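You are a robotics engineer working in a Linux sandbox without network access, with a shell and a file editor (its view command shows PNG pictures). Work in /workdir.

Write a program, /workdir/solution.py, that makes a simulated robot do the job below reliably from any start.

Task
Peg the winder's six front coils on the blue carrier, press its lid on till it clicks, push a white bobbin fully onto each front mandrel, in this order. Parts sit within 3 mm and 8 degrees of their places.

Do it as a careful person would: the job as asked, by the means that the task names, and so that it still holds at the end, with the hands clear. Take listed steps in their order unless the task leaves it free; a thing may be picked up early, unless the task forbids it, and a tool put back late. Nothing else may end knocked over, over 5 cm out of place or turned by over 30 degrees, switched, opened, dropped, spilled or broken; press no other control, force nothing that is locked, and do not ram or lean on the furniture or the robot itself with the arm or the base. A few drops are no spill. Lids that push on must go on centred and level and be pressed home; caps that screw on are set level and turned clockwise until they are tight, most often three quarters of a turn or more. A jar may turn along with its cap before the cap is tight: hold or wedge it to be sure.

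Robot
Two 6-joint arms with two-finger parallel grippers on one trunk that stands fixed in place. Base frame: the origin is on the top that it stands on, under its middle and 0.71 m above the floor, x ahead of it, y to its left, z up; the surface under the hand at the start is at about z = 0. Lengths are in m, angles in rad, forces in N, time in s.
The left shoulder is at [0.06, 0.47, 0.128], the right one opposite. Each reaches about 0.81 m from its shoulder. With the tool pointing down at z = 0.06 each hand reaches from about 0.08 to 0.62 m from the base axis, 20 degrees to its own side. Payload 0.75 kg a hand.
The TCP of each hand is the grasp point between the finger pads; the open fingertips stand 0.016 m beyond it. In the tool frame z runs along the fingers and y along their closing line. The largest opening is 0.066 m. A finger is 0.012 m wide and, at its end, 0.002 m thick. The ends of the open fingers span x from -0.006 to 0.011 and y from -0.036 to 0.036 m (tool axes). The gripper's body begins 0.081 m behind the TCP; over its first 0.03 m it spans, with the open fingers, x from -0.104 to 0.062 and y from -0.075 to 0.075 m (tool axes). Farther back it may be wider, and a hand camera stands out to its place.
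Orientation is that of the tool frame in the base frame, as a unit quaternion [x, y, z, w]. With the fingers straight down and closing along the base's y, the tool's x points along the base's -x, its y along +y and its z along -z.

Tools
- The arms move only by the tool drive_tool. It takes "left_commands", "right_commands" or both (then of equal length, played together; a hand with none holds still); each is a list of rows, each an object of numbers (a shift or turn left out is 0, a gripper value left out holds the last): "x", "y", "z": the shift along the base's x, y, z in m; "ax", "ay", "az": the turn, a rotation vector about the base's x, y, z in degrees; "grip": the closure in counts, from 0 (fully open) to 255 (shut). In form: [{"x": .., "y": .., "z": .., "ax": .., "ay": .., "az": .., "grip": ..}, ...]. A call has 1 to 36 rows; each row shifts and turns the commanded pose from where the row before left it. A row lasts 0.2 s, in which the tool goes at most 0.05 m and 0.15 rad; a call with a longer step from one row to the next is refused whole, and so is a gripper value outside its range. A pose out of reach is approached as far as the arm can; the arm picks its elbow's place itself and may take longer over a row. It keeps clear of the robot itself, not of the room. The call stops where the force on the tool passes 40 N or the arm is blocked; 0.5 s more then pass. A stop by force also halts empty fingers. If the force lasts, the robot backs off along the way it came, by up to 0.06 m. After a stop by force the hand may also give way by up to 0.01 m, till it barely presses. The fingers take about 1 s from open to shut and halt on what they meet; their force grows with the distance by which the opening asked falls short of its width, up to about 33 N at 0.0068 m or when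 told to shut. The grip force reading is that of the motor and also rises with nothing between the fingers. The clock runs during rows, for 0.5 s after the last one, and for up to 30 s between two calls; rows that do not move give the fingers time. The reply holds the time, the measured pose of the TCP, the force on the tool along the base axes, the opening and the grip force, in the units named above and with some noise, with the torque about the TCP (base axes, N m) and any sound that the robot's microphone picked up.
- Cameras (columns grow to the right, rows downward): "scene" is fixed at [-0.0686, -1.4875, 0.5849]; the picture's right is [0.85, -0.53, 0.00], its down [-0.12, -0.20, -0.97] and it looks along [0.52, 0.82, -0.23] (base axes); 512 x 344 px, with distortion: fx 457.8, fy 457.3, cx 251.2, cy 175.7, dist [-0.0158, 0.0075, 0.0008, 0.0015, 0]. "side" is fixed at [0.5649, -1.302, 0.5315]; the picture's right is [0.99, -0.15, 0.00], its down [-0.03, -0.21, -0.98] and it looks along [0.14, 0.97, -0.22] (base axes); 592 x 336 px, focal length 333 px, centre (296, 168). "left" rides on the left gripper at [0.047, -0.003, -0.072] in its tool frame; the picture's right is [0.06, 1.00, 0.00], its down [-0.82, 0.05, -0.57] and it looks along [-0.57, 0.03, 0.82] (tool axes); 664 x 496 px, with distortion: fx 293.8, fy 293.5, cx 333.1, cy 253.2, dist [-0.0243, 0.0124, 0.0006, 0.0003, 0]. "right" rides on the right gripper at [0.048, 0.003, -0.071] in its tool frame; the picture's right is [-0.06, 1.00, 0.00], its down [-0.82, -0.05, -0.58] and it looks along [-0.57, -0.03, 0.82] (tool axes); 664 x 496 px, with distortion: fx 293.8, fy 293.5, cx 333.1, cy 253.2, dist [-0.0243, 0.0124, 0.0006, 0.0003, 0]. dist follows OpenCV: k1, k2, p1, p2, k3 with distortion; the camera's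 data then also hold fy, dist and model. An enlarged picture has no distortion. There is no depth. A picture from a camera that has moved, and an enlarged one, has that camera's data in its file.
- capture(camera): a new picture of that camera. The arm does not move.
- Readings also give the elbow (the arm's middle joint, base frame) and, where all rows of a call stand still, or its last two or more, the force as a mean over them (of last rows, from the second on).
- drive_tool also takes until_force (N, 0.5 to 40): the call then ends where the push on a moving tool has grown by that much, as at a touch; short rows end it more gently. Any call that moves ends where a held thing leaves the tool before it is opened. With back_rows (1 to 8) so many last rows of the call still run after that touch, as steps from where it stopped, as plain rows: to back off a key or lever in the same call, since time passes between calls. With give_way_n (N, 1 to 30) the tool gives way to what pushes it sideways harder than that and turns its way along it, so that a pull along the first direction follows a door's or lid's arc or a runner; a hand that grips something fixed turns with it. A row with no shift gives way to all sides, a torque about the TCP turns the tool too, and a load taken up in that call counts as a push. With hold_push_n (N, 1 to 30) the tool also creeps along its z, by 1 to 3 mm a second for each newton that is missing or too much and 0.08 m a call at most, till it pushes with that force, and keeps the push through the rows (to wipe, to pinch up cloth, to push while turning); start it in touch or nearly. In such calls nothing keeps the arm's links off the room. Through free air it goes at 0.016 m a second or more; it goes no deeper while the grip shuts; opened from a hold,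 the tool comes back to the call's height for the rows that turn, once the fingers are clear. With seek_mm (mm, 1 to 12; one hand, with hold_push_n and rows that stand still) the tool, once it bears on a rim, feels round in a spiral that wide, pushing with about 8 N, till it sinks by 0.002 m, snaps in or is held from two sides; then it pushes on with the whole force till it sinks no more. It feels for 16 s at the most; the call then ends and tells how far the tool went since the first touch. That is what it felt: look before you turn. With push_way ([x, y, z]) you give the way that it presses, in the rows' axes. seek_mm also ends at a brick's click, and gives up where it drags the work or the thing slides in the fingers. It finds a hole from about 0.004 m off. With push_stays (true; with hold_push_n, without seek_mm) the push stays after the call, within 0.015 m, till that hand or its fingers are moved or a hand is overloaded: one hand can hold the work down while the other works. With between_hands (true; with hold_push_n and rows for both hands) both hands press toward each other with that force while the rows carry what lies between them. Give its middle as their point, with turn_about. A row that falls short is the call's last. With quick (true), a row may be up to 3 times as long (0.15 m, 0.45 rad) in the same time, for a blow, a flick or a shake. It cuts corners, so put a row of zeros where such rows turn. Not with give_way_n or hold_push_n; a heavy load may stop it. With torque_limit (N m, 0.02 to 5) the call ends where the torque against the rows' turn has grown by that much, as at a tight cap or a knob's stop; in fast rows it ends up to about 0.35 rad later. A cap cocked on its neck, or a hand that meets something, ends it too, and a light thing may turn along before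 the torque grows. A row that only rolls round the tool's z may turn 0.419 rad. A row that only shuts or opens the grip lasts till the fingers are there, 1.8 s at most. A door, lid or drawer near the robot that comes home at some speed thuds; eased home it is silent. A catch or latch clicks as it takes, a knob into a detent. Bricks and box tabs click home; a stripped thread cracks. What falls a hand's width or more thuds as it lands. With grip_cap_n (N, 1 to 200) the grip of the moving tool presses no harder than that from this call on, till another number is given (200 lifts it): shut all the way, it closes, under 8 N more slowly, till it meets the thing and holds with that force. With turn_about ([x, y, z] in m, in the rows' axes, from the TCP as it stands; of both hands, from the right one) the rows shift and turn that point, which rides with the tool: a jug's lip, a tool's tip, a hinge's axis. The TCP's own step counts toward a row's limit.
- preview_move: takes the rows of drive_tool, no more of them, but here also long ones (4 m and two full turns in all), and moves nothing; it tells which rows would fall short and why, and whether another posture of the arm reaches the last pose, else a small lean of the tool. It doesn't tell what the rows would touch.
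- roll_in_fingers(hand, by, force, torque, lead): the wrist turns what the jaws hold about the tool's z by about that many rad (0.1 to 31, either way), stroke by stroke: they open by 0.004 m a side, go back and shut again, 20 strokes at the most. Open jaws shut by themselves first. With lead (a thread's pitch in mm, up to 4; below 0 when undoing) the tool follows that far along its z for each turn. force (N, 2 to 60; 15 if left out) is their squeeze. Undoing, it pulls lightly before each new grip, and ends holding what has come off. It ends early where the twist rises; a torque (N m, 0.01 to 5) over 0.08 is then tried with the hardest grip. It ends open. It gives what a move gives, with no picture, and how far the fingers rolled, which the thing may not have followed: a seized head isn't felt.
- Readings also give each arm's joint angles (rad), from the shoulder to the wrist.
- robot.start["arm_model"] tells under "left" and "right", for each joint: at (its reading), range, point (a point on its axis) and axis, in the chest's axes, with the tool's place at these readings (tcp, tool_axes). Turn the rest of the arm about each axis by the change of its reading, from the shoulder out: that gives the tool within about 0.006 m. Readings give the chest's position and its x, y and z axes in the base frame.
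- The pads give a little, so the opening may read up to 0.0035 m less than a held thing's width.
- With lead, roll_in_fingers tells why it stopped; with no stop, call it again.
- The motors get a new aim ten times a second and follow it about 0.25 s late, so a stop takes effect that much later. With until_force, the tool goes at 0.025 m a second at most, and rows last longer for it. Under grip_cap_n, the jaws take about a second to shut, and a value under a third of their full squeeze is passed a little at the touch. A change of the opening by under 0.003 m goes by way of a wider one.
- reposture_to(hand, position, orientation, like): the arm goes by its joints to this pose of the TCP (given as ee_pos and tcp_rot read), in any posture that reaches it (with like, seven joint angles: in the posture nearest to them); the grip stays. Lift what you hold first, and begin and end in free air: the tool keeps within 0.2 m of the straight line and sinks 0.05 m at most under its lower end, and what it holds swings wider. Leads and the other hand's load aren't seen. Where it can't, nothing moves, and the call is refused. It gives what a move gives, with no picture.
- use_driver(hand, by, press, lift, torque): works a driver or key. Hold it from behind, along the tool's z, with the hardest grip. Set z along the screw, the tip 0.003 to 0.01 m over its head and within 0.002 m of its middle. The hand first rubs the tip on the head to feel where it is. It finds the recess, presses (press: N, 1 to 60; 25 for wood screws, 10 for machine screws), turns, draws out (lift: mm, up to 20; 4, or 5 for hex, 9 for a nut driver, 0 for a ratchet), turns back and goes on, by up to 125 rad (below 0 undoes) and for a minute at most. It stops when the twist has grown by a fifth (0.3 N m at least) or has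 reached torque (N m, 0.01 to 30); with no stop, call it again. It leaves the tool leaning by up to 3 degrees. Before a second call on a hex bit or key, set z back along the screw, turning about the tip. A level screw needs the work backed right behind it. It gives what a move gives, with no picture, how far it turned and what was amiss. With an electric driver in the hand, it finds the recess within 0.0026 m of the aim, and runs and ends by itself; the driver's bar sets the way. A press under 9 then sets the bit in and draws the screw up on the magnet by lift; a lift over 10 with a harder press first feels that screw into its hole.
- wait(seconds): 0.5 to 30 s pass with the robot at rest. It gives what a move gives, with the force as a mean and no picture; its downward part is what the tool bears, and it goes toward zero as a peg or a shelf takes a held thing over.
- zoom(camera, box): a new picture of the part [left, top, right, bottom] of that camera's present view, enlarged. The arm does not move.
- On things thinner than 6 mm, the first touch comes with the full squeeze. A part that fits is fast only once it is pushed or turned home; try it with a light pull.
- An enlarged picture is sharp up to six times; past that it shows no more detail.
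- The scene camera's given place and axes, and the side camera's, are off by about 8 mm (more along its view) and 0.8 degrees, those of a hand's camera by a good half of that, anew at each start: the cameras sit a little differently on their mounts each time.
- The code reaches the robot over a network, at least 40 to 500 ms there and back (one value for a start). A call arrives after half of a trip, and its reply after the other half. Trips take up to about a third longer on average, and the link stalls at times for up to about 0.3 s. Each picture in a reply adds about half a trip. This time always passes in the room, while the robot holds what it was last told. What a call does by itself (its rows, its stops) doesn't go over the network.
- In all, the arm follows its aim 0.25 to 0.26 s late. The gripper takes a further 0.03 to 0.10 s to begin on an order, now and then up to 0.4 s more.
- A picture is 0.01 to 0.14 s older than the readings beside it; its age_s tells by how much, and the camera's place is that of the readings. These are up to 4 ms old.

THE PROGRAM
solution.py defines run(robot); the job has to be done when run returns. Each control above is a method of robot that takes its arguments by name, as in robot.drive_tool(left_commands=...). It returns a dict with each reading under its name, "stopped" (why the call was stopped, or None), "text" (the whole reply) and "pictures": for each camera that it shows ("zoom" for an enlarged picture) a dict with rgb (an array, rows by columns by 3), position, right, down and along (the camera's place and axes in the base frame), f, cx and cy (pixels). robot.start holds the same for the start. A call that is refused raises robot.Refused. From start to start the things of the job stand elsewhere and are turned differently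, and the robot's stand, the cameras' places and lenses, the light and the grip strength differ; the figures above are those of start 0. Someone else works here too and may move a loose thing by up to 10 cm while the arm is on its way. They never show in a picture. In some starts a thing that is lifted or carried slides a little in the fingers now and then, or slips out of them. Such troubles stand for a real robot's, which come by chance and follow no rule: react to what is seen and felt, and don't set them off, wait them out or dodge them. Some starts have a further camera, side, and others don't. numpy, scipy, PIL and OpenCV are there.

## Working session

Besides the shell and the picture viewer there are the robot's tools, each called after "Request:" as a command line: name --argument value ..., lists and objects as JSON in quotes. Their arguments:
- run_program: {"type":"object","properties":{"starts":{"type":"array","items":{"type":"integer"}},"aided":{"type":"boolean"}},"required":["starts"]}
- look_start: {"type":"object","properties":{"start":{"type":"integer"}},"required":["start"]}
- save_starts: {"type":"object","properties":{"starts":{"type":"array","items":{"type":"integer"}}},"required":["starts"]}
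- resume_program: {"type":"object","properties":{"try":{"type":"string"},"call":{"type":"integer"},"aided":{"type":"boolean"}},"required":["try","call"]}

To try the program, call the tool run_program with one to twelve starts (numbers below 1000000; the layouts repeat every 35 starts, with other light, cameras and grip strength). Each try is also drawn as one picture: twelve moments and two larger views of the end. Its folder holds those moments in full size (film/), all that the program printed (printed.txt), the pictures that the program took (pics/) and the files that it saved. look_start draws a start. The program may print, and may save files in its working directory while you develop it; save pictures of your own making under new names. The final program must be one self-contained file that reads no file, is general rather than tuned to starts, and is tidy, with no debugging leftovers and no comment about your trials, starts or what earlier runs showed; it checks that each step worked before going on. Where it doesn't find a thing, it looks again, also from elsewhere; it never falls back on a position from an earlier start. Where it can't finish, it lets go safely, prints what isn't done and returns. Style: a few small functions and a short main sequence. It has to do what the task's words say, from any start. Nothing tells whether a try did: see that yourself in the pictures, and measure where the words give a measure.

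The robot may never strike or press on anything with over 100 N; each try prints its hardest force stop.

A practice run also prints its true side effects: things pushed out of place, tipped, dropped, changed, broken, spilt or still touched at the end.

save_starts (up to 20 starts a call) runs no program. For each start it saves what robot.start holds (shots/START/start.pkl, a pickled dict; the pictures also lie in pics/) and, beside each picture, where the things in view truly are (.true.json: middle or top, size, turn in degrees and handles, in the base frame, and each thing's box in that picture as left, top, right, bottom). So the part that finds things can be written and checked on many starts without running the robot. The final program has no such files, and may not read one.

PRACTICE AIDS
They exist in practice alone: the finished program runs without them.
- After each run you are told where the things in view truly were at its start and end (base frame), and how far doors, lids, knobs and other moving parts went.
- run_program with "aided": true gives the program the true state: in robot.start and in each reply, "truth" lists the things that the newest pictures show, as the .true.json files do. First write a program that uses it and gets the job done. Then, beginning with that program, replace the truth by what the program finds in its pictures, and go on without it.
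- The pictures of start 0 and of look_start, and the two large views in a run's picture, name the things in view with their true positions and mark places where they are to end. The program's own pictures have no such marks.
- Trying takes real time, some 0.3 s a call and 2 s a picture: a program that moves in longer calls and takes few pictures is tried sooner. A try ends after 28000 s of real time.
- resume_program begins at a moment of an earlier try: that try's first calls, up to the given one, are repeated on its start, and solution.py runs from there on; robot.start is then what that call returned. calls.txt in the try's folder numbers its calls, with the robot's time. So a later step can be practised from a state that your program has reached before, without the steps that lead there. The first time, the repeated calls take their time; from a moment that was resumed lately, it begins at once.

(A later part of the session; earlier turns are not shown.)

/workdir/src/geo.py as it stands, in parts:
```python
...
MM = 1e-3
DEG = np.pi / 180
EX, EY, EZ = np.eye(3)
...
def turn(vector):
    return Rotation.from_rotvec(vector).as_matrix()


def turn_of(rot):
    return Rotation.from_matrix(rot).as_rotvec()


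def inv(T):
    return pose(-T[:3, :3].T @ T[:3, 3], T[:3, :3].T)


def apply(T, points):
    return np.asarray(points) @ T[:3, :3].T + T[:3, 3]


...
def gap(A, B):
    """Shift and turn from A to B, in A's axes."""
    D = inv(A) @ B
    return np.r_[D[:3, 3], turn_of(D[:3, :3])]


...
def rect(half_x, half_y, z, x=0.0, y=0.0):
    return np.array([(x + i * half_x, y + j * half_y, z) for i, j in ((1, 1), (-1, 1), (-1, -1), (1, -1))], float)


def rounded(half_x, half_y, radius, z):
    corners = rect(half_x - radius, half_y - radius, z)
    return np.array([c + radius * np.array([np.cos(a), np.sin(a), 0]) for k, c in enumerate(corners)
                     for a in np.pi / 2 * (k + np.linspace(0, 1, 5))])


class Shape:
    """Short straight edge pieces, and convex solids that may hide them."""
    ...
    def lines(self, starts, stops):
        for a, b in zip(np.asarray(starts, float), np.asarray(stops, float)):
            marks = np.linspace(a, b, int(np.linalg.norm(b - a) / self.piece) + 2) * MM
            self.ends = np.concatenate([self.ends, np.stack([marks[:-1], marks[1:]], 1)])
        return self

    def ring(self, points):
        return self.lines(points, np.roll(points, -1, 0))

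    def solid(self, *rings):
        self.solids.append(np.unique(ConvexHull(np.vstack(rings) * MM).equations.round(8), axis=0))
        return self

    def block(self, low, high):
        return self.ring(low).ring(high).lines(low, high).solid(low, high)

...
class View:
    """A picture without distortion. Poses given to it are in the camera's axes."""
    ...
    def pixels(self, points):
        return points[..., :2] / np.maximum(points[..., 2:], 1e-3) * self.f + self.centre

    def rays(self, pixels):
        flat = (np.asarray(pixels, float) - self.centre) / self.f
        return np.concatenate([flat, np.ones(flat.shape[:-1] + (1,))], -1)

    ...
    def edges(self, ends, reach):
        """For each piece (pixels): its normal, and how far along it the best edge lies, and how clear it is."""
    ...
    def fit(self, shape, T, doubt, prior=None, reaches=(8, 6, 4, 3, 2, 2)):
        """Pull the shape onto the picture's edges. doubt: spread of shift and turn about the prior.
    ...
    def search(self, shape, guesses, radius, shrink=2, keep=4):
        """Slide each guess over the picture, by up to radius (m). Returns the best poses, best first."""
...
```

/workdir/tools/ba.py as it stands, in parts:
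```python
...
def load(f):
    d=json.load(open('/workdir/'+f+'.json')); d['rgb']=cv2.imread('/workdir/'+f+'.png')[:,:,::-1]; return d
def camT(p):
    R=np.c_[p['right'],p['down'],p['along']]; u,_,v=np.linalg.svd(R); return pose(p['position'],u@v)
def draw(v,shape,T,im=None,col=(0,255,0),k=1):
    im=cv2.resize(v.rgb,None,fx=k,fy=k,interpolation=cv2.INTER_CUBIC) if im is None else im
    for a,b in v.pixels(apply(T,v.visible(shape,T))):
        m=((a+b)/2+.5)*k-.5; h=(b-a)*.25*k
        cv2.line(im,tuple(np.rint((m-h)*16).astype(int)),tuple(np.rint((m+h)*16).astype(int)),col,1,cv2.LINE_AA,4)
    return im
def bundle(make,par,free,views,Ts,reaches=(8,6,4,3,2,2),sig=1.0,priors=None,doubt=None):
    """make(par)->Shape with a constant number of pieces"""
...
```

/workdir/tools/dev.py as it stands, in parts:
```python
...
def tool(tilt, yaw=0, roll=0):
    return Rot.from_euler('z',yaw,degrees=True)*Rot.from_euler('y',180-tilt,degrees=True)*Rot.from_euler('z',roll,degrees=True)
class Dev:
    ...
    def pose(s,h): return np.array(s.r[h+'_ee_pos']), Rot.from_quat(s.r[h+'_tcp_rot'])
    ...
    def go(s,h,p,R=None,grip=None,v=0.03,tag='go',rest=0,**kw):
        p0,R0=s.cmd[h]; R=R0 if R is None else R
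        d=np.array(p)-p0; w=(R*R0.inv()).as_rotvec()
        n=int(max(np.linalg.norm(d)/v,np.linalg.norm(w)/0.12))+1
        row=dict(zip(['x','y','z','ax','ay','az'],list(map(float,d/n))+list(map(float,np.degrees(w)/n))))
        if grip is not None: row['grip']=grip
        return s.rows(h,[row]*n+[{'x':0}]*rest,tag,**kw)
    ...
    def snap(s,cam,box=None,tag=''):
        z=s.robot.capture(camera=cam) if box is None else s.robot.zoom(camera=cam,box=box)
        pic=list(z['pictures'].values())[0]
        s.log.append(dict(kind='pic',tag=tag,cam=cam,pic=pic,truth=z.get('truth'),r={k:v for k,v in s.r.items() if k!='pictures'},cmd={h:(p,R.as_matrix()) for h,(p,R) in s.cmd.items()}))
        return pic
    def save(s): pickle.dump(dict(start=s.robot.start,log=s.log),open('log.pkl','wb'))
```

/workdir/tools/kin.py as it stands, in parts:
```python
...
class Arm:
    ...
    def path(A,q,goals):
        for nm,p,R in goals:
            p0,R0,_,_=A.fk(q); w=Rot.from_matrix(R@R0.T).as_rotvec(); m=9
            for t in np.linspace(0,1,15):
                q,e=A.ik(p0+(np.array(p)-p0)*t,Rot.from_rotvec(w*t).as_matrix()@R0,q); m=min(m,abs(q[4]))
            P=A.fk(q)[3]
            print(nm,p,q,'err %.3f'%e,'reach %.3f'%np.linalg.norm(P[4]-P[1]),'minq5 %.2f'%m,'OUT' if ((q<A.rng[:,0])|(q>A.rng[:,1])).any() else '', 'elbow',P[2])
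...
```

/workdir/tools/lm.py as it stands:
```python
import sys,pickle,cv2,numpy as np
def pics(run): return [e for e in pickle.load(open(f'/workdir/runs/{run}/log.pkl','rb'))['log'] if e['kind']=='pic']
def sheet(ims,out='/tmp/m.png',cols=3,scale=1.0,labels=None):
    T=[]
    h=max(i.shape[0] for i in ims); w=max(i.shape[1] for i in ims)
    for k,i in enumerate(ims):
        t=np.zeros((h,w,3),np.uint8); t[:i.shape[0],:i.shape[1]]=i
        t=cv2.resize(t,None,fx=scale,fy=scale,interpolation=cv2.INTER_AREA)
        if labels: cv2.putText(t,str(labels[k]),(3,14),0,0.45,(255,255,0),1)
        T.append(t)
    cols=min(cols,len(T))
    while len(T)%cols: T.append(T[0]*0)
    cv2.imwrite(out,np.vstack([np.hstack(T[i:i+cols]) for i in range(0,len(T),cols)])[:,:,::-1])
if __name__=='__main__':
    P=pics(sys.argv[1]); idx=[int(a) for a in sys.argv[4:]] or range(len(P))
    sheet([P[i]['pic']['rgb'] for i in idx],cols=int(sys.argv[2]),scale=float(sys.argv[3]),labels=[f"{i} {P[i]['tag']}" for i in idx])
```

View /tmp/m.png

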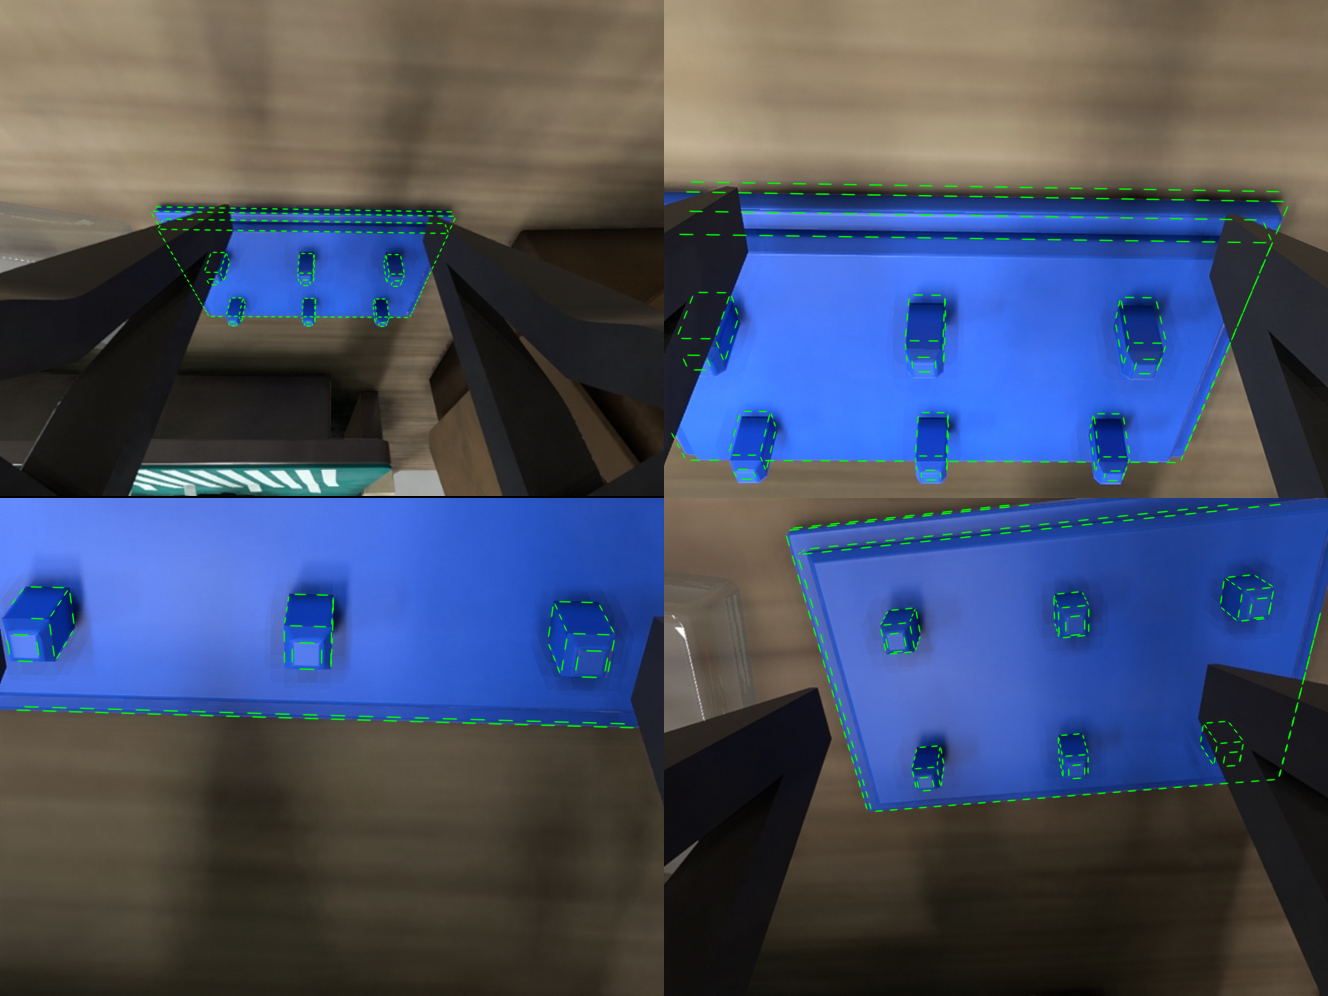

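```bash
cd /workdir; cat > solution.py <<'EOF'
import sys; sys.path.insert(0,'/workdir/tools')
from dev import *
def run(robot):
    d=Dev(robot); R='right'; L='left'
    d.go(R,[0.22,-0.2,0.25],tool(20))
    d.go(R,[0.21,-0.079,0.15],tool(20)); d.snap(R,[182,60,482,285],tag='lid')
    d.go(R,[0.19,-0.11,0.06],tool(45,20)); d.snap(R,[152,90,512,360],tag='lid'); d.snap(R,[252,150,412,270],tag='handle')
    d.go(R,[0.27,-0.15,0.16],tool(0,90)); d.go(R,[0.283,-0.11,0.09],tool(0,90)); d.snap(R,[182,110,482,335],tag='lid')
    d.go(R,[0.25,-0.25,0.16],tool(0,0)); d.go(R,[0.23,-0.36,0.07],tool(0,20)); d.snap(R,[222,110,442,275],tag='bob')
    d.go(R,[0.2,-0.3,0.15],tool(20,-40))
    d.go(R,[0.2,-0.31,0.07],tool(20,-40)); d.snap(R,[222,110,442,275],tag='bob')
    d.go(R,[0.25,-0.3,0.25],tool(0,0))
    d.go(L,[0.2,0.25,0.35],tool(20)); d.go(L,[0.2,0.1,0.25],tool(45)); d.go(L,[0.2,0.1,0.045],tool(50),rest=2)
    d.snap(L,[182,110,482,335],tag='car'); d.snap(L,[262,160,402,265],tag='car');
    d.go(L,[0.215,0.06,0.045],tool(50,-15),rest=2); d.snap(L,[262,160,402,265],tag='car'); d.snap(L,tag='car')
    d.go(L,[0.25,0.1,0.09],tool(10,0)); d.snap(L,[182,110,482,335],tag='car')
    d.go(L,[0.26,0.1,0.15],tool(0,0)); d.snap(L,[182,90,482,315],tag='car')
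    d.save()
EOF
cat > /tmp/coil.py <<'EOF'
import sys; sys.path.insert(0,'/workdir/tools')
from ba import *
# part frame: origin in the middle of the outer face, z into the hole, x along the 26 mm
def make(p):
    s=Shape(3.1)
    s.ring(rounded(13,12,p['r'],0)).solid(rounded(13,12,p['r'],0),rounded(13,12,p['r'],1))
    s.ring(rounded(13,12,p['r'],p['L']))
    s.ring(rect(p['sx'],p['sy'],-.06)).ring(rect(p['h'],p['h'],-.06))
    s.solid(rounded(10,10,9,1),rounded(10,10,9,18))
    return s
par=dict(r=8,L=18.5,sx=12,sy=5.3,h=4.2)
P=pics('006_start0')
ps=[load('runs/005_start0/pics/'+n) for n in ('005_zoom','009_zoom','012_zoom')]+[e['pic'] for e in P if e['tag'].startswith('step')]
W=pose([.3885,-.326,.227],np.c_[EY,EZ,EX]); views=[View(p) for p in ps]; S=make(par); Ts=[]
for v,p in zip(views,ps):
    T0=inv(camT(p))@W
    g=[pose(T0[:3,3]*k,turn(EZ*a*DEG)@T0[:3,:3]) for k in (.88,.92,.96,1,1.04,1.08,1.12) for a in (-4,-2,0,2,4)]
    c=[v.fit(S,T,np.r_[[.02]*3,[.05]*3],reaches=(8,6,4,3,2)) for T in v.search(S,g,.02,shrink=3)]
    T,sh=max(c,key=lambda x:x[1]); Ts.append(T)
par,Ts=bundle(make,par,list(par),views,Ts,sig=2)
A=camT(ps[3]);B=W@inv(Ts[3])
for p,T in zip(ps,Ts): 
    tcp=pose([0,0,.1]); E=W@inv(T)
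    print((camT(p)@tcp-A@tcp)[:3,3]*1e3,'err',(E@tcp-camT(p)@tcp)[:3,3]*1e3,turn_of(E[:3,:3]@camT(p)[:3,:3].T)/DEG)
sheet([draw(v,make(par),T) for v,T in zip(views,Ts)][1:4],cols=3,scale=.8)
EOF
python3 /tmp/coil.py
```

```text
{'r': 8.56, 'L': 17.5, 'sx': 11.91, 'sy': 5.34, 'h': 4.22} median res 0.32
[5.39 4.93 7.45] err [-0.61  0.1   3.22] [0.36 0.92 1.2 ]
[7.05 2.68 3.57] err [-2.77 -1.67 -0.46] [-0.26 -0.53  0.19]
[-20.03  32.89   6.25] err [ 0.64 -1.46  1.65] [ 0.63  1.06 -0.74]
[0. 0. 0.] err [-2.32 -2.15 -0.75] [-0.42 -0.81  0.28]
[ 2.73  1.06 -0.64] err [-2.47 -2.41 -0.76] [-0.35 -0.89  0.23]
[ 5.84  0.63 -0.06] err [-2.47 -2.16 -0.69] [-0.39 -0.88  0.22]
[4.78 0.18 0.98] err [-2.39 -2.19 -0.6 ] [-0.37 -0.9   0.27]
[2.26 1.92 1.7 ] err [-2.41 -2.33 -0.67] [-0.38 -0.87  0.24]
[-0.44  2.31  3.47] err [-2.56 -2.16 -0.79] [-0.41 -0.88  0.26]
[-1.75  3.37  3.28] err [-2.46 -2.21 -1.03] [-0.43 -0.91  0.31]
[-2.63  5.48  1.38] err [-2.6  -2.23 -1.17] [-0.46 -0.91  0.34]
[-2.39  6.25  1.79] err [-2.46 -2.24 -1.14] [-0.43 -0.95  0.31]
[-1.87  4.98  3.44] err [-2.55 -2.23 -1.06] [-0.44 -0.87  0.33]
[-0.53  2.    3.08] err [-2.59 -2.05 -1.  ] [-0.36 -0.86  0.2 ]
[-1.37  1.55  4.7 ] err [-2.48 -2.18 -0.78] [-0.39 -0.75  0.21]
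[-1.52  0.64  5.46] err [-2.86 -2.08 -0.78] [-0.42 -0.8   0.28]
[-1.68 -0.36  6.8 ] err [-2.75 -1.99 -1.08] [-0.43 -0.79  0.32]
[-1.23  0.93  5.41] err [-2.61 -2.28 -0.91] [-0.36 -0.79  0.21]
[-1.02 -0.    2.82] err [-2.64 -2.03 -1.12] [-0.35 -0.83  0.16]
```

Request:
run_program --starts '[6]'

```text
start 6: the program ran to its end; ended at 34 s after 28 calls; force stops 0; side effects: none; picture: runs/007_start6/film.png
truly, at the start (base frame, m): blue coil carrier middle [0.311, 0.087, 0.013], turned -90.0 degrees; wound coil middle [0.448, 0.124, 0.227], turned -90.0 degrees; wound coil middle [0.448, 0.024, 0.227], turned -90.0 degrees; wound coil middle [0.448, -0.076, 0.227], turned -90.0 degrees; wound coil middle [0.448, -0.176, 0.227], turned -90.0 degrees; wound coil middle [0.448, -0.276, 0.227], turned -90.0 degrees; wound coil middle [0.448, -0.376, 0.227], turned -90.0 degrees; clear carrier lid middle [0.283, -0.079, 0.024], turned -94.0 degrees; wound coil middle [0.685, 0.124, 0.297], turned -90.0 degrees; wound coil middle [0.685, 0.024, 0.297], turned -90.0 degrees; wound coil middle [0.685, -0.076, 0.297], turned -90.0 degrees; wound coil middle [0.685, -0.176, 0.297], turned -90.0 degrees; wound coil middle [0.685, -0.276, 0.297], turned -90.0 degrees; wound coil middle [0.685, -0.376, 0.297], turned -90.0 degrees; white bobbin middle [0.251, -0.357, 0.019], turned -61.0 degrees; white bobbin middle [0.273, -0.396, 0.019], turned -61.0 degrees
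truly, at the end (base frame, m): blue coil carrier middle [0.387, 0.131, 0.013], turned -88.0 degrees; wound coil middle [0.448, 0.124, 0.227], turned -90.0 degrees; wound coil middle [0.448, 0.024, 0.227], turned -90.0 degrees; wound coil middle [0.448, -0.076, 0.227], turned -90.0 degrees; wound coil middle [0.448, -0.176, 0.227], turned -90.0 degrees; wound coil middle [0.448, -0.276, 0.227], turned -90.0 degrees; wound coil middle [0.448, -0.376, 0.227], turned -90.0 degrees; clear carrier lid middle [0.283, -0.079, 0.024], turned -94.0 degrees; wound coil middle [0.685, 0.124, 0.297], turned -90.0 degrees; wound coil middle [0.685, 0.024, 0.297], turned -90.0 degrees; wound coil middle [0.685, -0.076, 0.297], turned -90.0 degrees; wound coil middle [0.685, -0.176, 0.297], turned -90.0 degrees; wound coil middle [0.685, -0.276, 0.297], turned -90.0 degrees; wound coil middle [0.685, -0.376, 0.297], turned -90.0 degrees; white bobbin middle [0.251, -0.357, 0.019], turned -61.0 degrees; white bobbin middle [0.273, -0.396, 0.019], turned -61.0 degrees
go r t 2.0 pos [ 218.6 -202.   253.7] off [-1.4 -2.   3.7] [-0.2 -0.   0.2] F [ 0.5 -0.2  2. ] w 0.0658 0.1  
go r t 3.8 pos [208.5 -86.2 144.8] off [-1.5 -7.2 -5.2] [-1.2 -0.   0.3] F [-0.2 -3.9 -1.1] w 0.0658 0.1  
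go r t 5.6 pos [ 191.3 -113.    62.1] off [ 1.3 -3.   2.1] [-0.  -0.1 -0.3] F [0.4 1.4 2.2] w 0.0658 0.0  
go r t 8.9 pos [ 266.9 -152.1  153.9] off [-3.1 -2.1 -6.1] [-0.2  1.  -0. ] F [-2.3 -3.1 -1.3] w 0.0658 0.1  
go r t 10.1 pos [ 281.1 -116.4   84.4] off [-1.9 -6.4 -5.6] [-0.4  1.2  0.1] F [-2.  -4.5 -0.5] w 0.0658 0.1  
go r t 13.7 pos [ 248.8 -247.6  156.8] off [-1.2  2.4 -3.2] [-0.5 -0.2  1.1] F [1.4 2.8 0.9] w 0.0658 0.1  
go r t 15.3 pos [ 227.7 -358.1   71. ] off [-2.3  1.9  1. ] [-0.1  0.1 -0.1] F [1.7 2.7 0.1] w 0.0658 0.1  
go r t 18.0 pos [ 197.6 -304.4  146.5] off [-2.4 -4.4 -3.5] [-0.7 -0.2  0.5] F [-0.4 -2.8 -1.3] w 0.0658 0.0  
go r t 19.2 pos [ 197.  -309.2   73.7] off [-3.   0.8  3.7] [-0.4 -0.6  0.6] F [-0.7  1.2  1.2] w 0.0658 0.1  
go r t 21.4 pos [ 244.4 -302.6  245.3] off [-5.6 -2.6 -4.7] [-0.6 -0.1  0.1] F [-1.9 -1.8 -2.6] w 0.0658 0.0  
go l t 23.8 pos [198.5 252.1 346.7] off [-1.5  2.1 -3.3] [ 1.1 -0.  -0.2] F [-0.3  1.4 -2.4] w 0.066 0.0  
go l t 25.9 pos [196.8 102.3 245.3] off [-3.2  2.3 -4.7] [ 1.8 -0.2 -0.2] F [ 0.6  3.  -0.3] w 0.066 0.1  
go l t 28.3 pos [199.1 102.6  45. ] off [-0.9  2.6  0. ] [ 0.7 -0.3  0.3] F [-0.4 -0.3  2.1] w 0.066 0.0  
go l t 30.2 pos [213.   63.3  42.7] off [-2.   3.3 -2.3] [ 0.9 -0.6 -0. ] F [-0.8  0.7  0.7] w 0.066 0.1  
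go l t 32.5 pos [245.9 104.5  80. ] off [ -4.1   4.5 -10. ] [ 1.8 -0.2 -0.1] F [-1.4  0.9 -1.8] w 0.066 0.0  
go l t 33.9 pos [256.3 103.9 138.3] off [ -3.7   3.9 -11.7] [ 1.9  0.1 -0.1] F [-0.5  0.  -1.4] w 0.066 0.0
```

View /tmp/m.png

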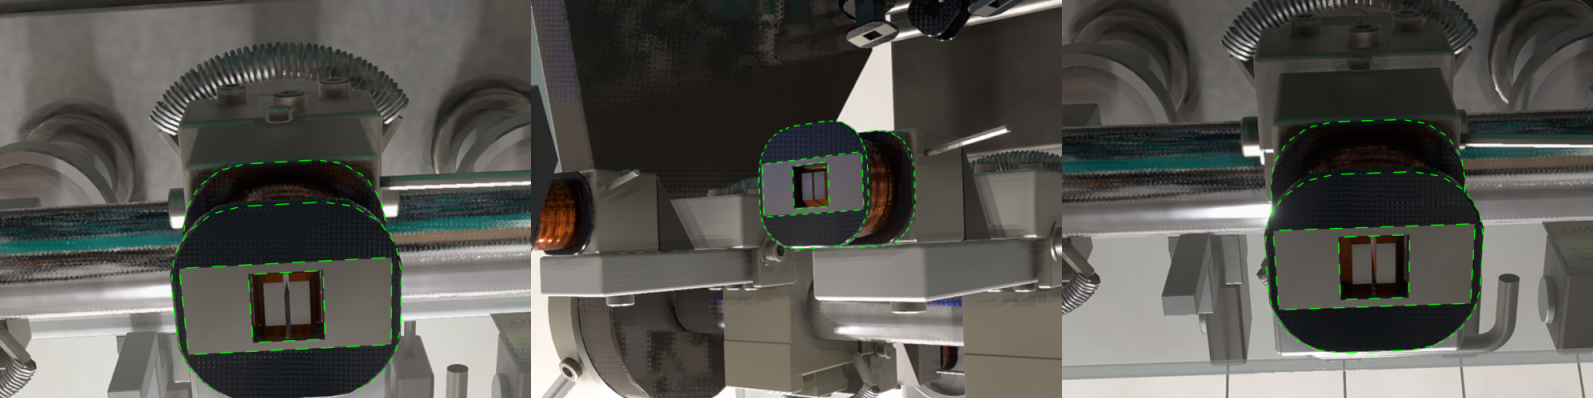

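```bash
cd /workdir; python3 tools/lm.py 007_start6 3 0.85 1 2 3 4 5 6 7 9 11
```

```text
(no output)
```

View /tmp/m.png

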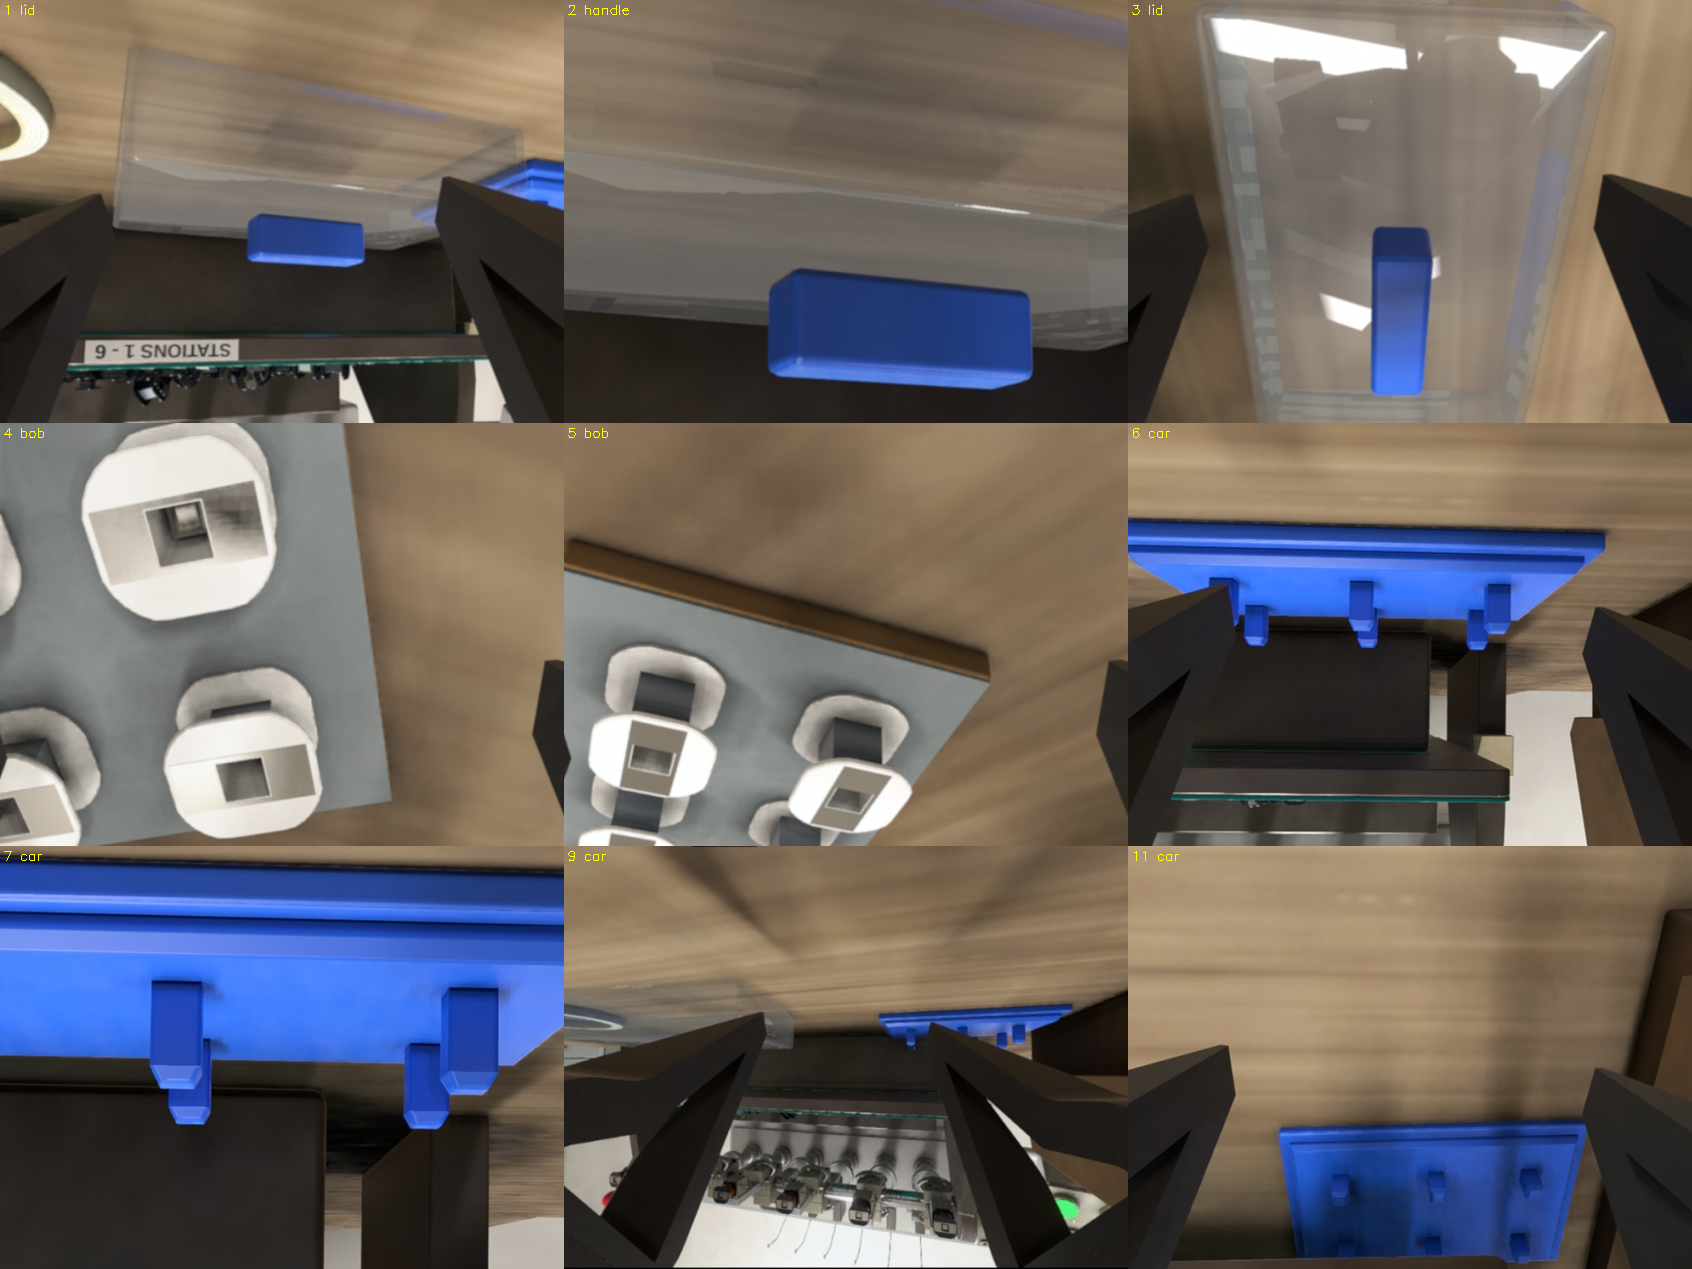

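```bash
cd /workdir
cat > /tmp/car.py <<'EOF'
import sys; sys.path.insert(0,'/workdir/tools')
from ba import *
def make(p):
    s=Shape(5)
    s.ring(rect(71-p['b'],45-p['b'],p['h0']-p['b'])).ring(rect(71,45,p['hb'])).solid(rect(71,45,0),rect(70.5,44.5,p['h0']-.5))
    s.ring(rect(p['px'],p['py'],p['h0'])).ring(rect(p['px'],p['py'],p['hs'])).ring(rect(p['qx'],p['qy'],p['h1']))
    s.solid(rect(p['px'],p['py'],p['h0']),rect(p['px'],p['py'],p['hs']),rect(p['qx'],p['qy'],p['h1']))
    for i in (-1,0,1):
        for j in (-1,1):
            x,y=i*p['dx'],j*p['dy']
            s.block(rect(p['w'],p['w'],p['h1'],x,y),rect(p['w'],p['w'],p['h2'],x,y))
            s.ring(rect(p['t'],p['t'],26,x,y)).solid(rect(p['w'],p['w'],p['h2'],x,y),rect(p['t'],p['t'],26,x,y))
    return s
par=dict(b=.2,hb=.3,h0=5,px=67.1,py=41,hs=8.5,qx=65,qy=39,h1=11,dx=44,dy=21,w=3.7,h2=23,t=2.3)
P=pics('006_start0'); Q=pics('007_start6')
W0=pose([.235,.048,0],turn(EZ*-88*DEG)); W1=pose([.311,.087,0],turn(EZ*-90*DEG)); W2=pose([.387,.131,0],turn(EZ*-88*DEG))
ps=[(load('runs/005_start0/pics/035_zoom'),W0),(load('runs/004_start0/pics/016_zoom'),W0),([e['pic'] for e in P if e['tag']=='cstep0'][0],W0),(Q[6]['pic'],W1),(Q[7]['pic'],W1),(Q[11]['pic'],W2)]
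views=[View(p) for p,_ in ps]; S=make(par); Ts=[]
for v,(p,W) in zip(views,ps):
    T0=inv(camT(p))@W
    g=[pose(T0[:3,3]*k,turn(EZ*a*DEG+EX*b*DEG)@T0[:3,:3]) for k in (.92,.96,1,1.04,1.08) for a in (-3,-1,1,3) for b in (-4,-2,0,2)]
    c=[v.fit(S,T,np.r_[[.02]*3,[.1]*3],reaches=(14,10,8,6,4,3,2)) for T in v.search(S,g,.025,shrink=3,keep=8)]
    T,sh=max(c,key=lambda x:x[1]); print(sh); Ts.append(T)
par,Ts=bundle(make,par,list(par),views,Ts,sig=2,reaches=(8,6,6,4,4,3,3,2))
for (p,W),T in zip(ps,Ts): print(gap(camT(p),W@inv(T))*[1e3,1e3,1e3,57,57,57])
sheet([draw(v,make(par),T) for v,T in zip(views,Ts)][2:],cols=2)
EOF
python3 /tmp/car.py
cat > /tmp/fing.py <<'EOF'
import sys; sys.path.insert(0,'/workdir/tools')
from ba import *
P=pics('006_start0')
for e in P[:7]:
    r=e['r']; Tt=pose(r['right_ee_pos'],Rotation.from_quat(r['right_tcp_rot']).as_matrix()); C=inv(Tt)@camT(e['pic'])
    v=View(e['pic']); m=(v.rgb.max(2)<62).astype(np.uint8)
    m=cv2.morphologyEx(m,cv2.MORPH_OPEN,np.ones((3,3)))
    cs,_=cv2.findContours(m,cv2.RETR_EXTERNAL,cv2.CHAIN_APPROX_NONE)
    print(e['tag'],r['right_width'],C[:3,3]*1e3)
    if e['tag'] in('fing0','fing128','fingz128','fing64'):
      for c in sorted(cs,key=cv2.contourArea)[-2:]:
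        pl=cv2.approxPolyDP(c,1.5,True)[:,0]
        d=v.rays(pl)@C[:3,:3].T
        sg=np.sign(d[:,1].mean()); t=(sg*r['right_width']/2-C[1,3])/d[:,1]
        print('  ',[(tuple(int(k) for k in a),tuple(round(float(k),1) for k in b[[0,2]])) for a,b in zip(pl,(C[:3,3]+d*t[:,None])*1e3) if 5<a[0]<658 ])
EOF
python3 /tmp/fing.py
```

```text
0.6846846846846847
0.6906474820143885
0.5388349514563107
0.8
0.6473988439306358
0.7142857142857143
{'b': -0.69, 'hb': -0.4, 'h0': 4.29, 'px': 66.38, 'py': 40.26, 'hs': 7.92, 'qx': 64.76, 'qy': 38.82, 'h1': 10.79, 'dx': 44.51, 'dy': 21.22, 'w': 3.74, 'h2': 23.42, 't': 2.49} median res 0.3
[ 6.69  0.7  -4.2   2.86  1.31  0.72]
[ 3.31 20.11 -2.05 10.03  0.67  0.24]
[-2.22 -0.24  0.45 -0.36  0.89  0.21]
[ 0.11  1.45 -0.78 -1.64 -0.63  0.97]
[-0.32  1.12 -1.1  -1.76 -0.5   0.99]
[-0.51  1.38 -5.31 -0.41  1.35  1.65]
fing0 0.0661 [ 48.17   3.61 -71.56]
   [((449, 180), (16.7, 5.0)), ((444, 209), (8.0, 4.9)), ((473, 274), (3.5, -19.1)), ((477, 275), (4.6, -20.8)), ((476, 280), (3.3, -20.9)), ((481, 280), (4.9, -22.8)), ((489, 288), (5.7, -26.3)), ((491, 288), (6.3, -27.0)), ((493, 283), (7.7, -27.1)), ((497, 288), (7.9, -28.7)), ((500, 285), (9.1, -29.3)), ((606, 494), (3.2, -59.6)), ((640, 495), (8.3, -61.1)), ((620, 354), (19.0, -51.7)), ((525, 260), (17.8, -33.0)), ((529, 259), (18.6, -33.8)), ((598, 303), (21.8, -46.8)), ((605, 304), (22.3, -47.5)), ((607, 308), (22.1, -47.9)), ((610, 305), (22.7, -48.0)), ((616, 308), (22.9, -48.7)), ((623, 307), (23.6, -49.2)), ((626, 310), (23.6, -49.6)), ((642, 307), (25.1, -50.7)), ((646, 309), (25.2, -51.0)), ((644, 311), (24.9, -51.0)), ((645, 314), (24.7, -51.2)), ((657, 314), (25.5, -52.0))]
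   [((233, 193), (9.4, 22.0)), ((224, 194), (12.3, 14.6)), ((74, 347), (17.4, -46.7)), ((167, 274), (11.8, -24.5)), ((169, 275), (11.2, -24.1)), ((152, 299), (11.1, -31.1)), ((90, 374), (12.4, -47.5)), ((46, 457), (10.2, -57.0)), ((37, 470), (10.2, -58.3)), ((31, 474), (10.6, -58.8)), ((148, 494), (-14.6, -53.7)), ((239, 223), (-1.2, 20.0)), ((239, 215), (1.0, 22.0))]
fing64 0.0492 [ 48.18   3.54 -71.66]
   [((422, 181), (18.6, 0.4)), ((419, 205), (11.8, 0.6)), ((423, 207), (13.0, -3.2)), ((423, 213), (11.7, -3.8)), ((428, 214), (13.5, -7.8)), ((430, 219), (13.1, -9.8)), ((428, 223), (11.5, -8.7)), ((432, 226), (12.4, -11.8)), ((432, 230), (11.6, -12.2)), ((436, 230), (13.1, -14.8)), ((437, 236), (12.2, -16.0)), ((439, 238), (12.6, -17.3)), ((442, 237), (13.8, -18.9)), ((549, 491), (7.3, -60.5)), ((551, 495), (7.3, -60.8)), ((578, 495), (12.1, -62.1)), ((630, 454), (21.4, -62.2)), ((633, 448), (22.1, -62.0)), ((598, 388), (23.1, -57.9)), ((575, 355), (23.4, -54.8)), ((516, 292), (22.0, -44.8)), ((508, 279), (22.3, -42.6)), ((512, 278), (23.0, -43.2)), ((515, 281), (23.1, -43.9)), ((518, 279), (23.7, -44.3)), ((520, 282), (23.7, -44.8)), ((526, 281), (24.5, -45.6)), ((528, 286), (24.3, -46.2)), ((533, 286), (24.9, -46.9)), ((535, 289), (24.8, -47.3)), ((543, 290), (25.6, -48.4)), ((546, 293), (25.7, -48.9)), ((554, 291), (26.6, -49.6)), ((557, 295), (26.6, -50.2)), ((562, 293), (27.2, -50.5)), ((563, 297), (27.0, -50.8)), ((566, 295), (27.4, -51.0)), ((574, 298), (27.9, -51.9)), ((580, 295), (28.6, -52.3)), ((583, 297), (28.7, -52.6)), ((582, 293), (28.9, -52.3)), ((584, 292), (29.1, -52.4)), ((596, 298), (29.5, -53.6)), ((600, 291), (30.3, -53.6)), ((607, 293), (30.6, -54.2)), ((608, 291), (30.8, -54.2)), ((615, 290), (31.3, -54.6)), ((616, 287), (31.5, -54.5)), ((621, 289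), (31.7, -54.9)), ((623, 285), (32.1, -54.9)), ((625, 288), (32.0, -55.1)), ((628, 285), (32.3, -55.2)), ((630, 289), (32.2, -55.4)), ((637, 289), (32.5, -55.8)), ((638, 287), (32.7, -55.8)), ((642, 289), (32.8, -56.1)), ((642, 285), (33.0, -55.9)), ((644, 289), (32.9, -56.2)), ((649, 289), (33.1, -56.4)), ((650, 291), (33.0, -56.6)), ((654, 288), (33.4, -56.7)), ((655, 290), (33.3, -56.8))]
   [((259, 191), (8.6, 24.3)), ((14, 274), (33.9, -52.2)), ((190, 494), (-12.7, -54.4)), ((265, 220), (-2.6, 23.9))]
fing128 0.033 [ 48.17   3.61 -71.73]
   [((395, 183), (21.1, -6.0)), ((397, 197), (19.0, -9.3)), ((402, 199), (21.0, -14.6)), ((401, 203), (19.7, -13.9)), ((407, 212), (20.6, -19.8)), ((410, 213), (21.6, -22.2)), ((406, 214), (19.8, -19.2)), ((406, 218), (19.1, -19.5)), ((409, 219), (20.2, -21.9)), ((409, 225), (19.1, -22.3)), ((414, 229), (20.4, -26.0)), ((409, 229), (18.4, -22.6)), ((409, 233), (17.7, -22.9)), ((500, 495), (14.5, -62.7)), ((520, 495), (18.5, -63.8)), ((576, 435), (29.0, -63.9)), ((577, 430), (29.3, -63.8)), ((561, 398), (29.7, -62.1)), ((536, 361), (29.6, -59.5)), ((535, 356), (29.8, -59.2)), ((516, 334), (29.3, -56.9)), ((511, 333), (28.8, -56.4)), ((478, 299), (27.1, -50.9)), ((491, 301), (28.8, -52.8)), ((493, 306), (28.7, -53.3)), ((502, 303), (30.0, -54.2)), ((502, 308), (29.6, -54.5)), ((506, 306), (30.2, -54.8)), ((513, 309), (30.7, -55.6)), ((520, 307), (31.5, -56.2)), ((528, 309), (32.1, -57.0)), ((530, 306), (32.4, -57.0)), ((531, 309), (32.3, -57.2)), ((540, 306), (33.2, -57.8)), ((541, 308), (33.2, -57.9)), ((546, 307), (33.6, -58.2)), ((545, 303), (33.7, -58.0)), ((552, 304), (34.1, -58.5)), ((560, 299), (34.9, -58.9)), ((561, 302), (34.8, -59.0)), ((565, 301), (35.1, -59.2)), ((566, 303), (35.0, -59.3)), ((577, 299), (35.8, -59.8)), ((577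, 303), (35.6, -59.9)), ((586, 308), (35.8, -60.5)), ((589, 298), (36.4, -60.4)), ((593, 306), (36.2, -60.8)), ((595, 321), (35.7, -61.3)), ((602, 331), (35.5, -61.8)), ((606, 331), (35.7, -62.0)), ((606, 327), (35.9, -61.9)), ((612, 319), (36.5, -61.9)), ((622, 319), (36.9, -62.3)), ((623, 321), (36.8, -62.3)), ((634, 321), (37.2, -62.7)), ((635, 319), (37.4, -62.7)), ((638, 321), (37.4, -62.8)), ((637, 324), (37.2, -62.9)), ((649, 325), (37.6, -63.2)), ((639, 336), (36.9, -63.2)), ((639, 338), (36.8, -63.3)), ((645, 340), (36.9, -63.5)), ((648, 336), (37.2, -63.5)), ((653, 337), (37.3, -63.6)), ((632, 243), (40.2, -60.7)), ((619, 241), (39.9, -60.2)), ((576, 228), (39.1, -57.7))]
   [((285, 190), (6.4, 29.1)), ((280, 190), (10.0, 20.7)), ((72, 270), (35.8, -54.7)), ((230, 495), (-9.6, -55.6)), ((289, 219), (-4.8, 27.6))]
fingz128 0.033 [ 48.17   3.61 -71.73]
   [((535, 109), (20.5, -4.2)), ((528, 205), (12.4, -3.6)), ((603, 450), (10.7, -30.4)), ((606, 451), (11.1, -30.9)), ((606, 460), (10.6, -31.1)), ((608, 466), (10.6, -31.6)), ((611, 467), (11.0, -32.2)), ((611, 475), (10.6, -32.3)), ((614, 476), (11.0, -32.9)), ((612, 479), (10.6, -32.6)), ((618, 482), (11.3, -33.6)), ((615, 485), (10.7, -33.2)), ((615, 489), (10.5, -33.3)), ((619, 489), (11.1, -34.0)), ((622, 496), (11.2, -34.6)), ((552, 108), (22.9, -10.0))]
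   [((181, 131), (5.6, 31.8)), ((166, 131), (9.0, 23.7)), ((137, 497), (-8.1, -12.8)), ((195, 228), (-6.2, 30.7))]
fing192 0.0156 [ 48.17   3.81 -71.42]
fing255 0.0002 [ 47.97   3.44 -71.5 ]
fingz255 0.0002 [ 47.97   3.44 -71.5 ]
```

View /tmp/m.png

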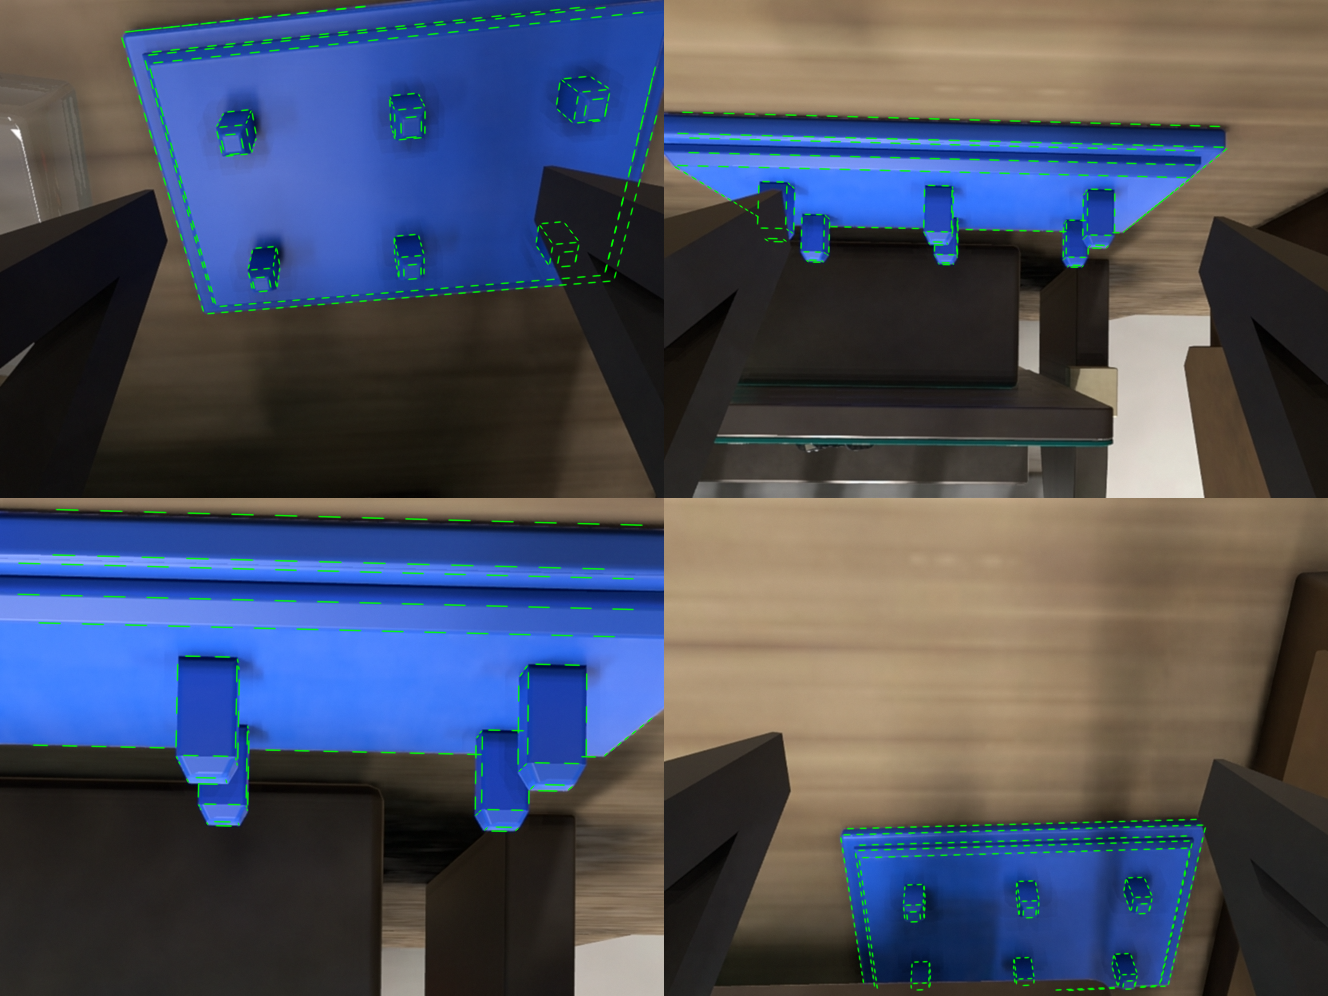

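```bash
cd /workdir; cat > /tmp/fing.py <<'EOF'
import sys; sys.path.insert(0,'/workdir/tools')
from ba import *
P=pics('006_start0'); Q=pics('007_start6')
def make(p,w):
    s=Shape(1e3)
    for g in (1,-1):
        h=w/2+p['dw']
        a=np.array([p['a'],g*h,0]); b=np.array([-p['a'],g*h,0]); c=np.array([-p['a']-25*p['kx'],g*(h+25*p['ky']),-25])
        o=np.array([p['a'],g*(h+p['t']),0]); o2=o+[25*p['ox'],g*25*p['oy'],-25]
        for u,v,n in ((a,b,4),(b,c,8),(o,o2,8)):
            m=np.linspace(u,v,n+1); m=np.linspace(u+(v-u)*.03,v,n+1) ; s.lines(m[:-1],m[1:])
    return s
par=dict(a=5.2,dw=0,kx=.27,ky=.05,t=1.5,ox=.3,oy=.4)
use=[P[i] for i in (0,1,2,3)]
V=[View(e['pic']) for e in use]; ws=[e['r']['right_width']*1e3 for e in use]
e=use[0]; r=e['r']; Tt=pose(r['right_ee_pos'],Rotation.from_quat(r['right_tcp_rot']).as_matrix()); C=inv(Tt)@camT(e['pic'])
G=inv(C)@pose([.0025,0,.016]); S=make(par,ws[0])
T=V[0].search(S,[pose(G[:3,3]*k,G[:3,:3]) for k in np.arange(.88,1.12,.015)],.015,shrink=1)[0]
T,sh=V[0].fit(S,T,np.r_[[.01]*3,[.005]*3],reaches=(8,6,4,3,3)); print(sh)
free=list(par)
for reach in (6,5,4,3,2,2):
    cor=[]
    for v,w in zip(V,ws):
        e=make(par,w).ends; px=v.pixels(apply(T,e)); ok=((px>5)&(px<v.size-6)).all((1,2)); k=v.f/294
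        nm,off,cl=v.edges(px,reach*k**.5); cor.append((nm,v.pixels(apply(T,e.mean(1)))+nm*off[:,None],cl*ok))
    def f(x):
        p={k:par[k]+d for k,d in zip(free,x)}; y=x[len(free):]; T2=T@pose(y[:3]*MM,turn(y[3:]*.01))
        return np.concatenate([((tg-v.pixels(apply(T2,make(p,w).ends.mean(1))))*nm).sum(1)*cl for v,w,(nm,tg,cl) in zip(V,ws,cor)]+[x[:len(free)]*.3,turn_of(G[:3,:3].T@T2[:3,:3])*[500,500,30]])
    r=least_squares(f,np.zeros(len(free)+6),loss='cauchy',f_scale=1)
    par={k:par[k]+d for k,d in zip(free,r.x)}; y=r.x[len(free):]; T=T@pose(y[:3]*MM,turn(y[3:]*.01))
print({k:round(float(v),3) for k,v in par.items()},np.median(np.abs(r.fun)),gap(G,T)*[1e3,1e3,1e3,57,57,57])
ims=[draw(V[i],make(par,ws[i]),T) for i in (0,3)]
# handle
def hm(p):
    s=Shape(4); lo,hi=rect(p['x'],p['y'],-p['h']),rect(p['x'],p['y'],0)
    return s.block(lo,hi)
W=pose([.283,-.079,.047],turn(EZ*-94*DEG)); hp=dict(x=20,y=6,h=14); views=[];Ts=[]
for i in (0,1,2,3):
    p=Q[i]['pic']; v=View(p); T0=inv(camT(p))@W; S=hm(hp)
    g=[pose(T0[:3,3]*k,turn(EZ*a*DEG)@T0[:3,:3]) for k in (.92,.96,1,1.04,1.08) for a in (-3,-1,1,3)]
    T,sh=max([v.fit(S,T,np.r_[[.004]*3,[.03]*3],reaches=(14,10,8,6,4,3,2)) for T in v.search(S,g,.02,shrink=3)],key=lambda x:x[1]); views.append(v);Ts.append(T)
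def lm(p):
    s=hm(p); return s.ring(rect(69,43,-47)).ring(rect(69,43,-p['H'])).lines(rect(69,43,-47),rect(69,43,-p['H']))
hp['H']=14
hp,Ts=bundle(lm,hp,list(hp),views,Ts,sig=2,reaches=(14,10,8,6,4,4,3,3))
for i,T in enumerate(Ts): print(gap(camT(Q[i]['pic']),W@inv(T))*[1e3,1e3,1e3,57,57,57])
sheet(ims+[draw(v,lm(hp),T) for v,T in zip(views,Ts)],cols=3,scale=.9)
EOF
python3 /tmp/fing.py
```

```text
0.575
{'a': 4.781, 'dw': -0.122, 'kx': 0.351, 'ky': 0.097, 't': 2.797, 'ox': 0.214, 'oy': 0.388} 0.14053695059912436 [ 5.52  3.21 -1.92 -0.12  0.   -0.15]
{'x': 21.5, 'y': 5.89, 'h': 15.15, 'H': 16.88} median res 0.29
[-2.23  0.05  7.45  1.17  0.15 -2.57]
[-3.27  0.21 12.72  0.81 -0.15 -1.78]
[-5.46 -0.14 13.88  0.74  0.51 -1.84]
[ -3.28 -10.75  19.56  -1.22   3.18  -0.87]
```

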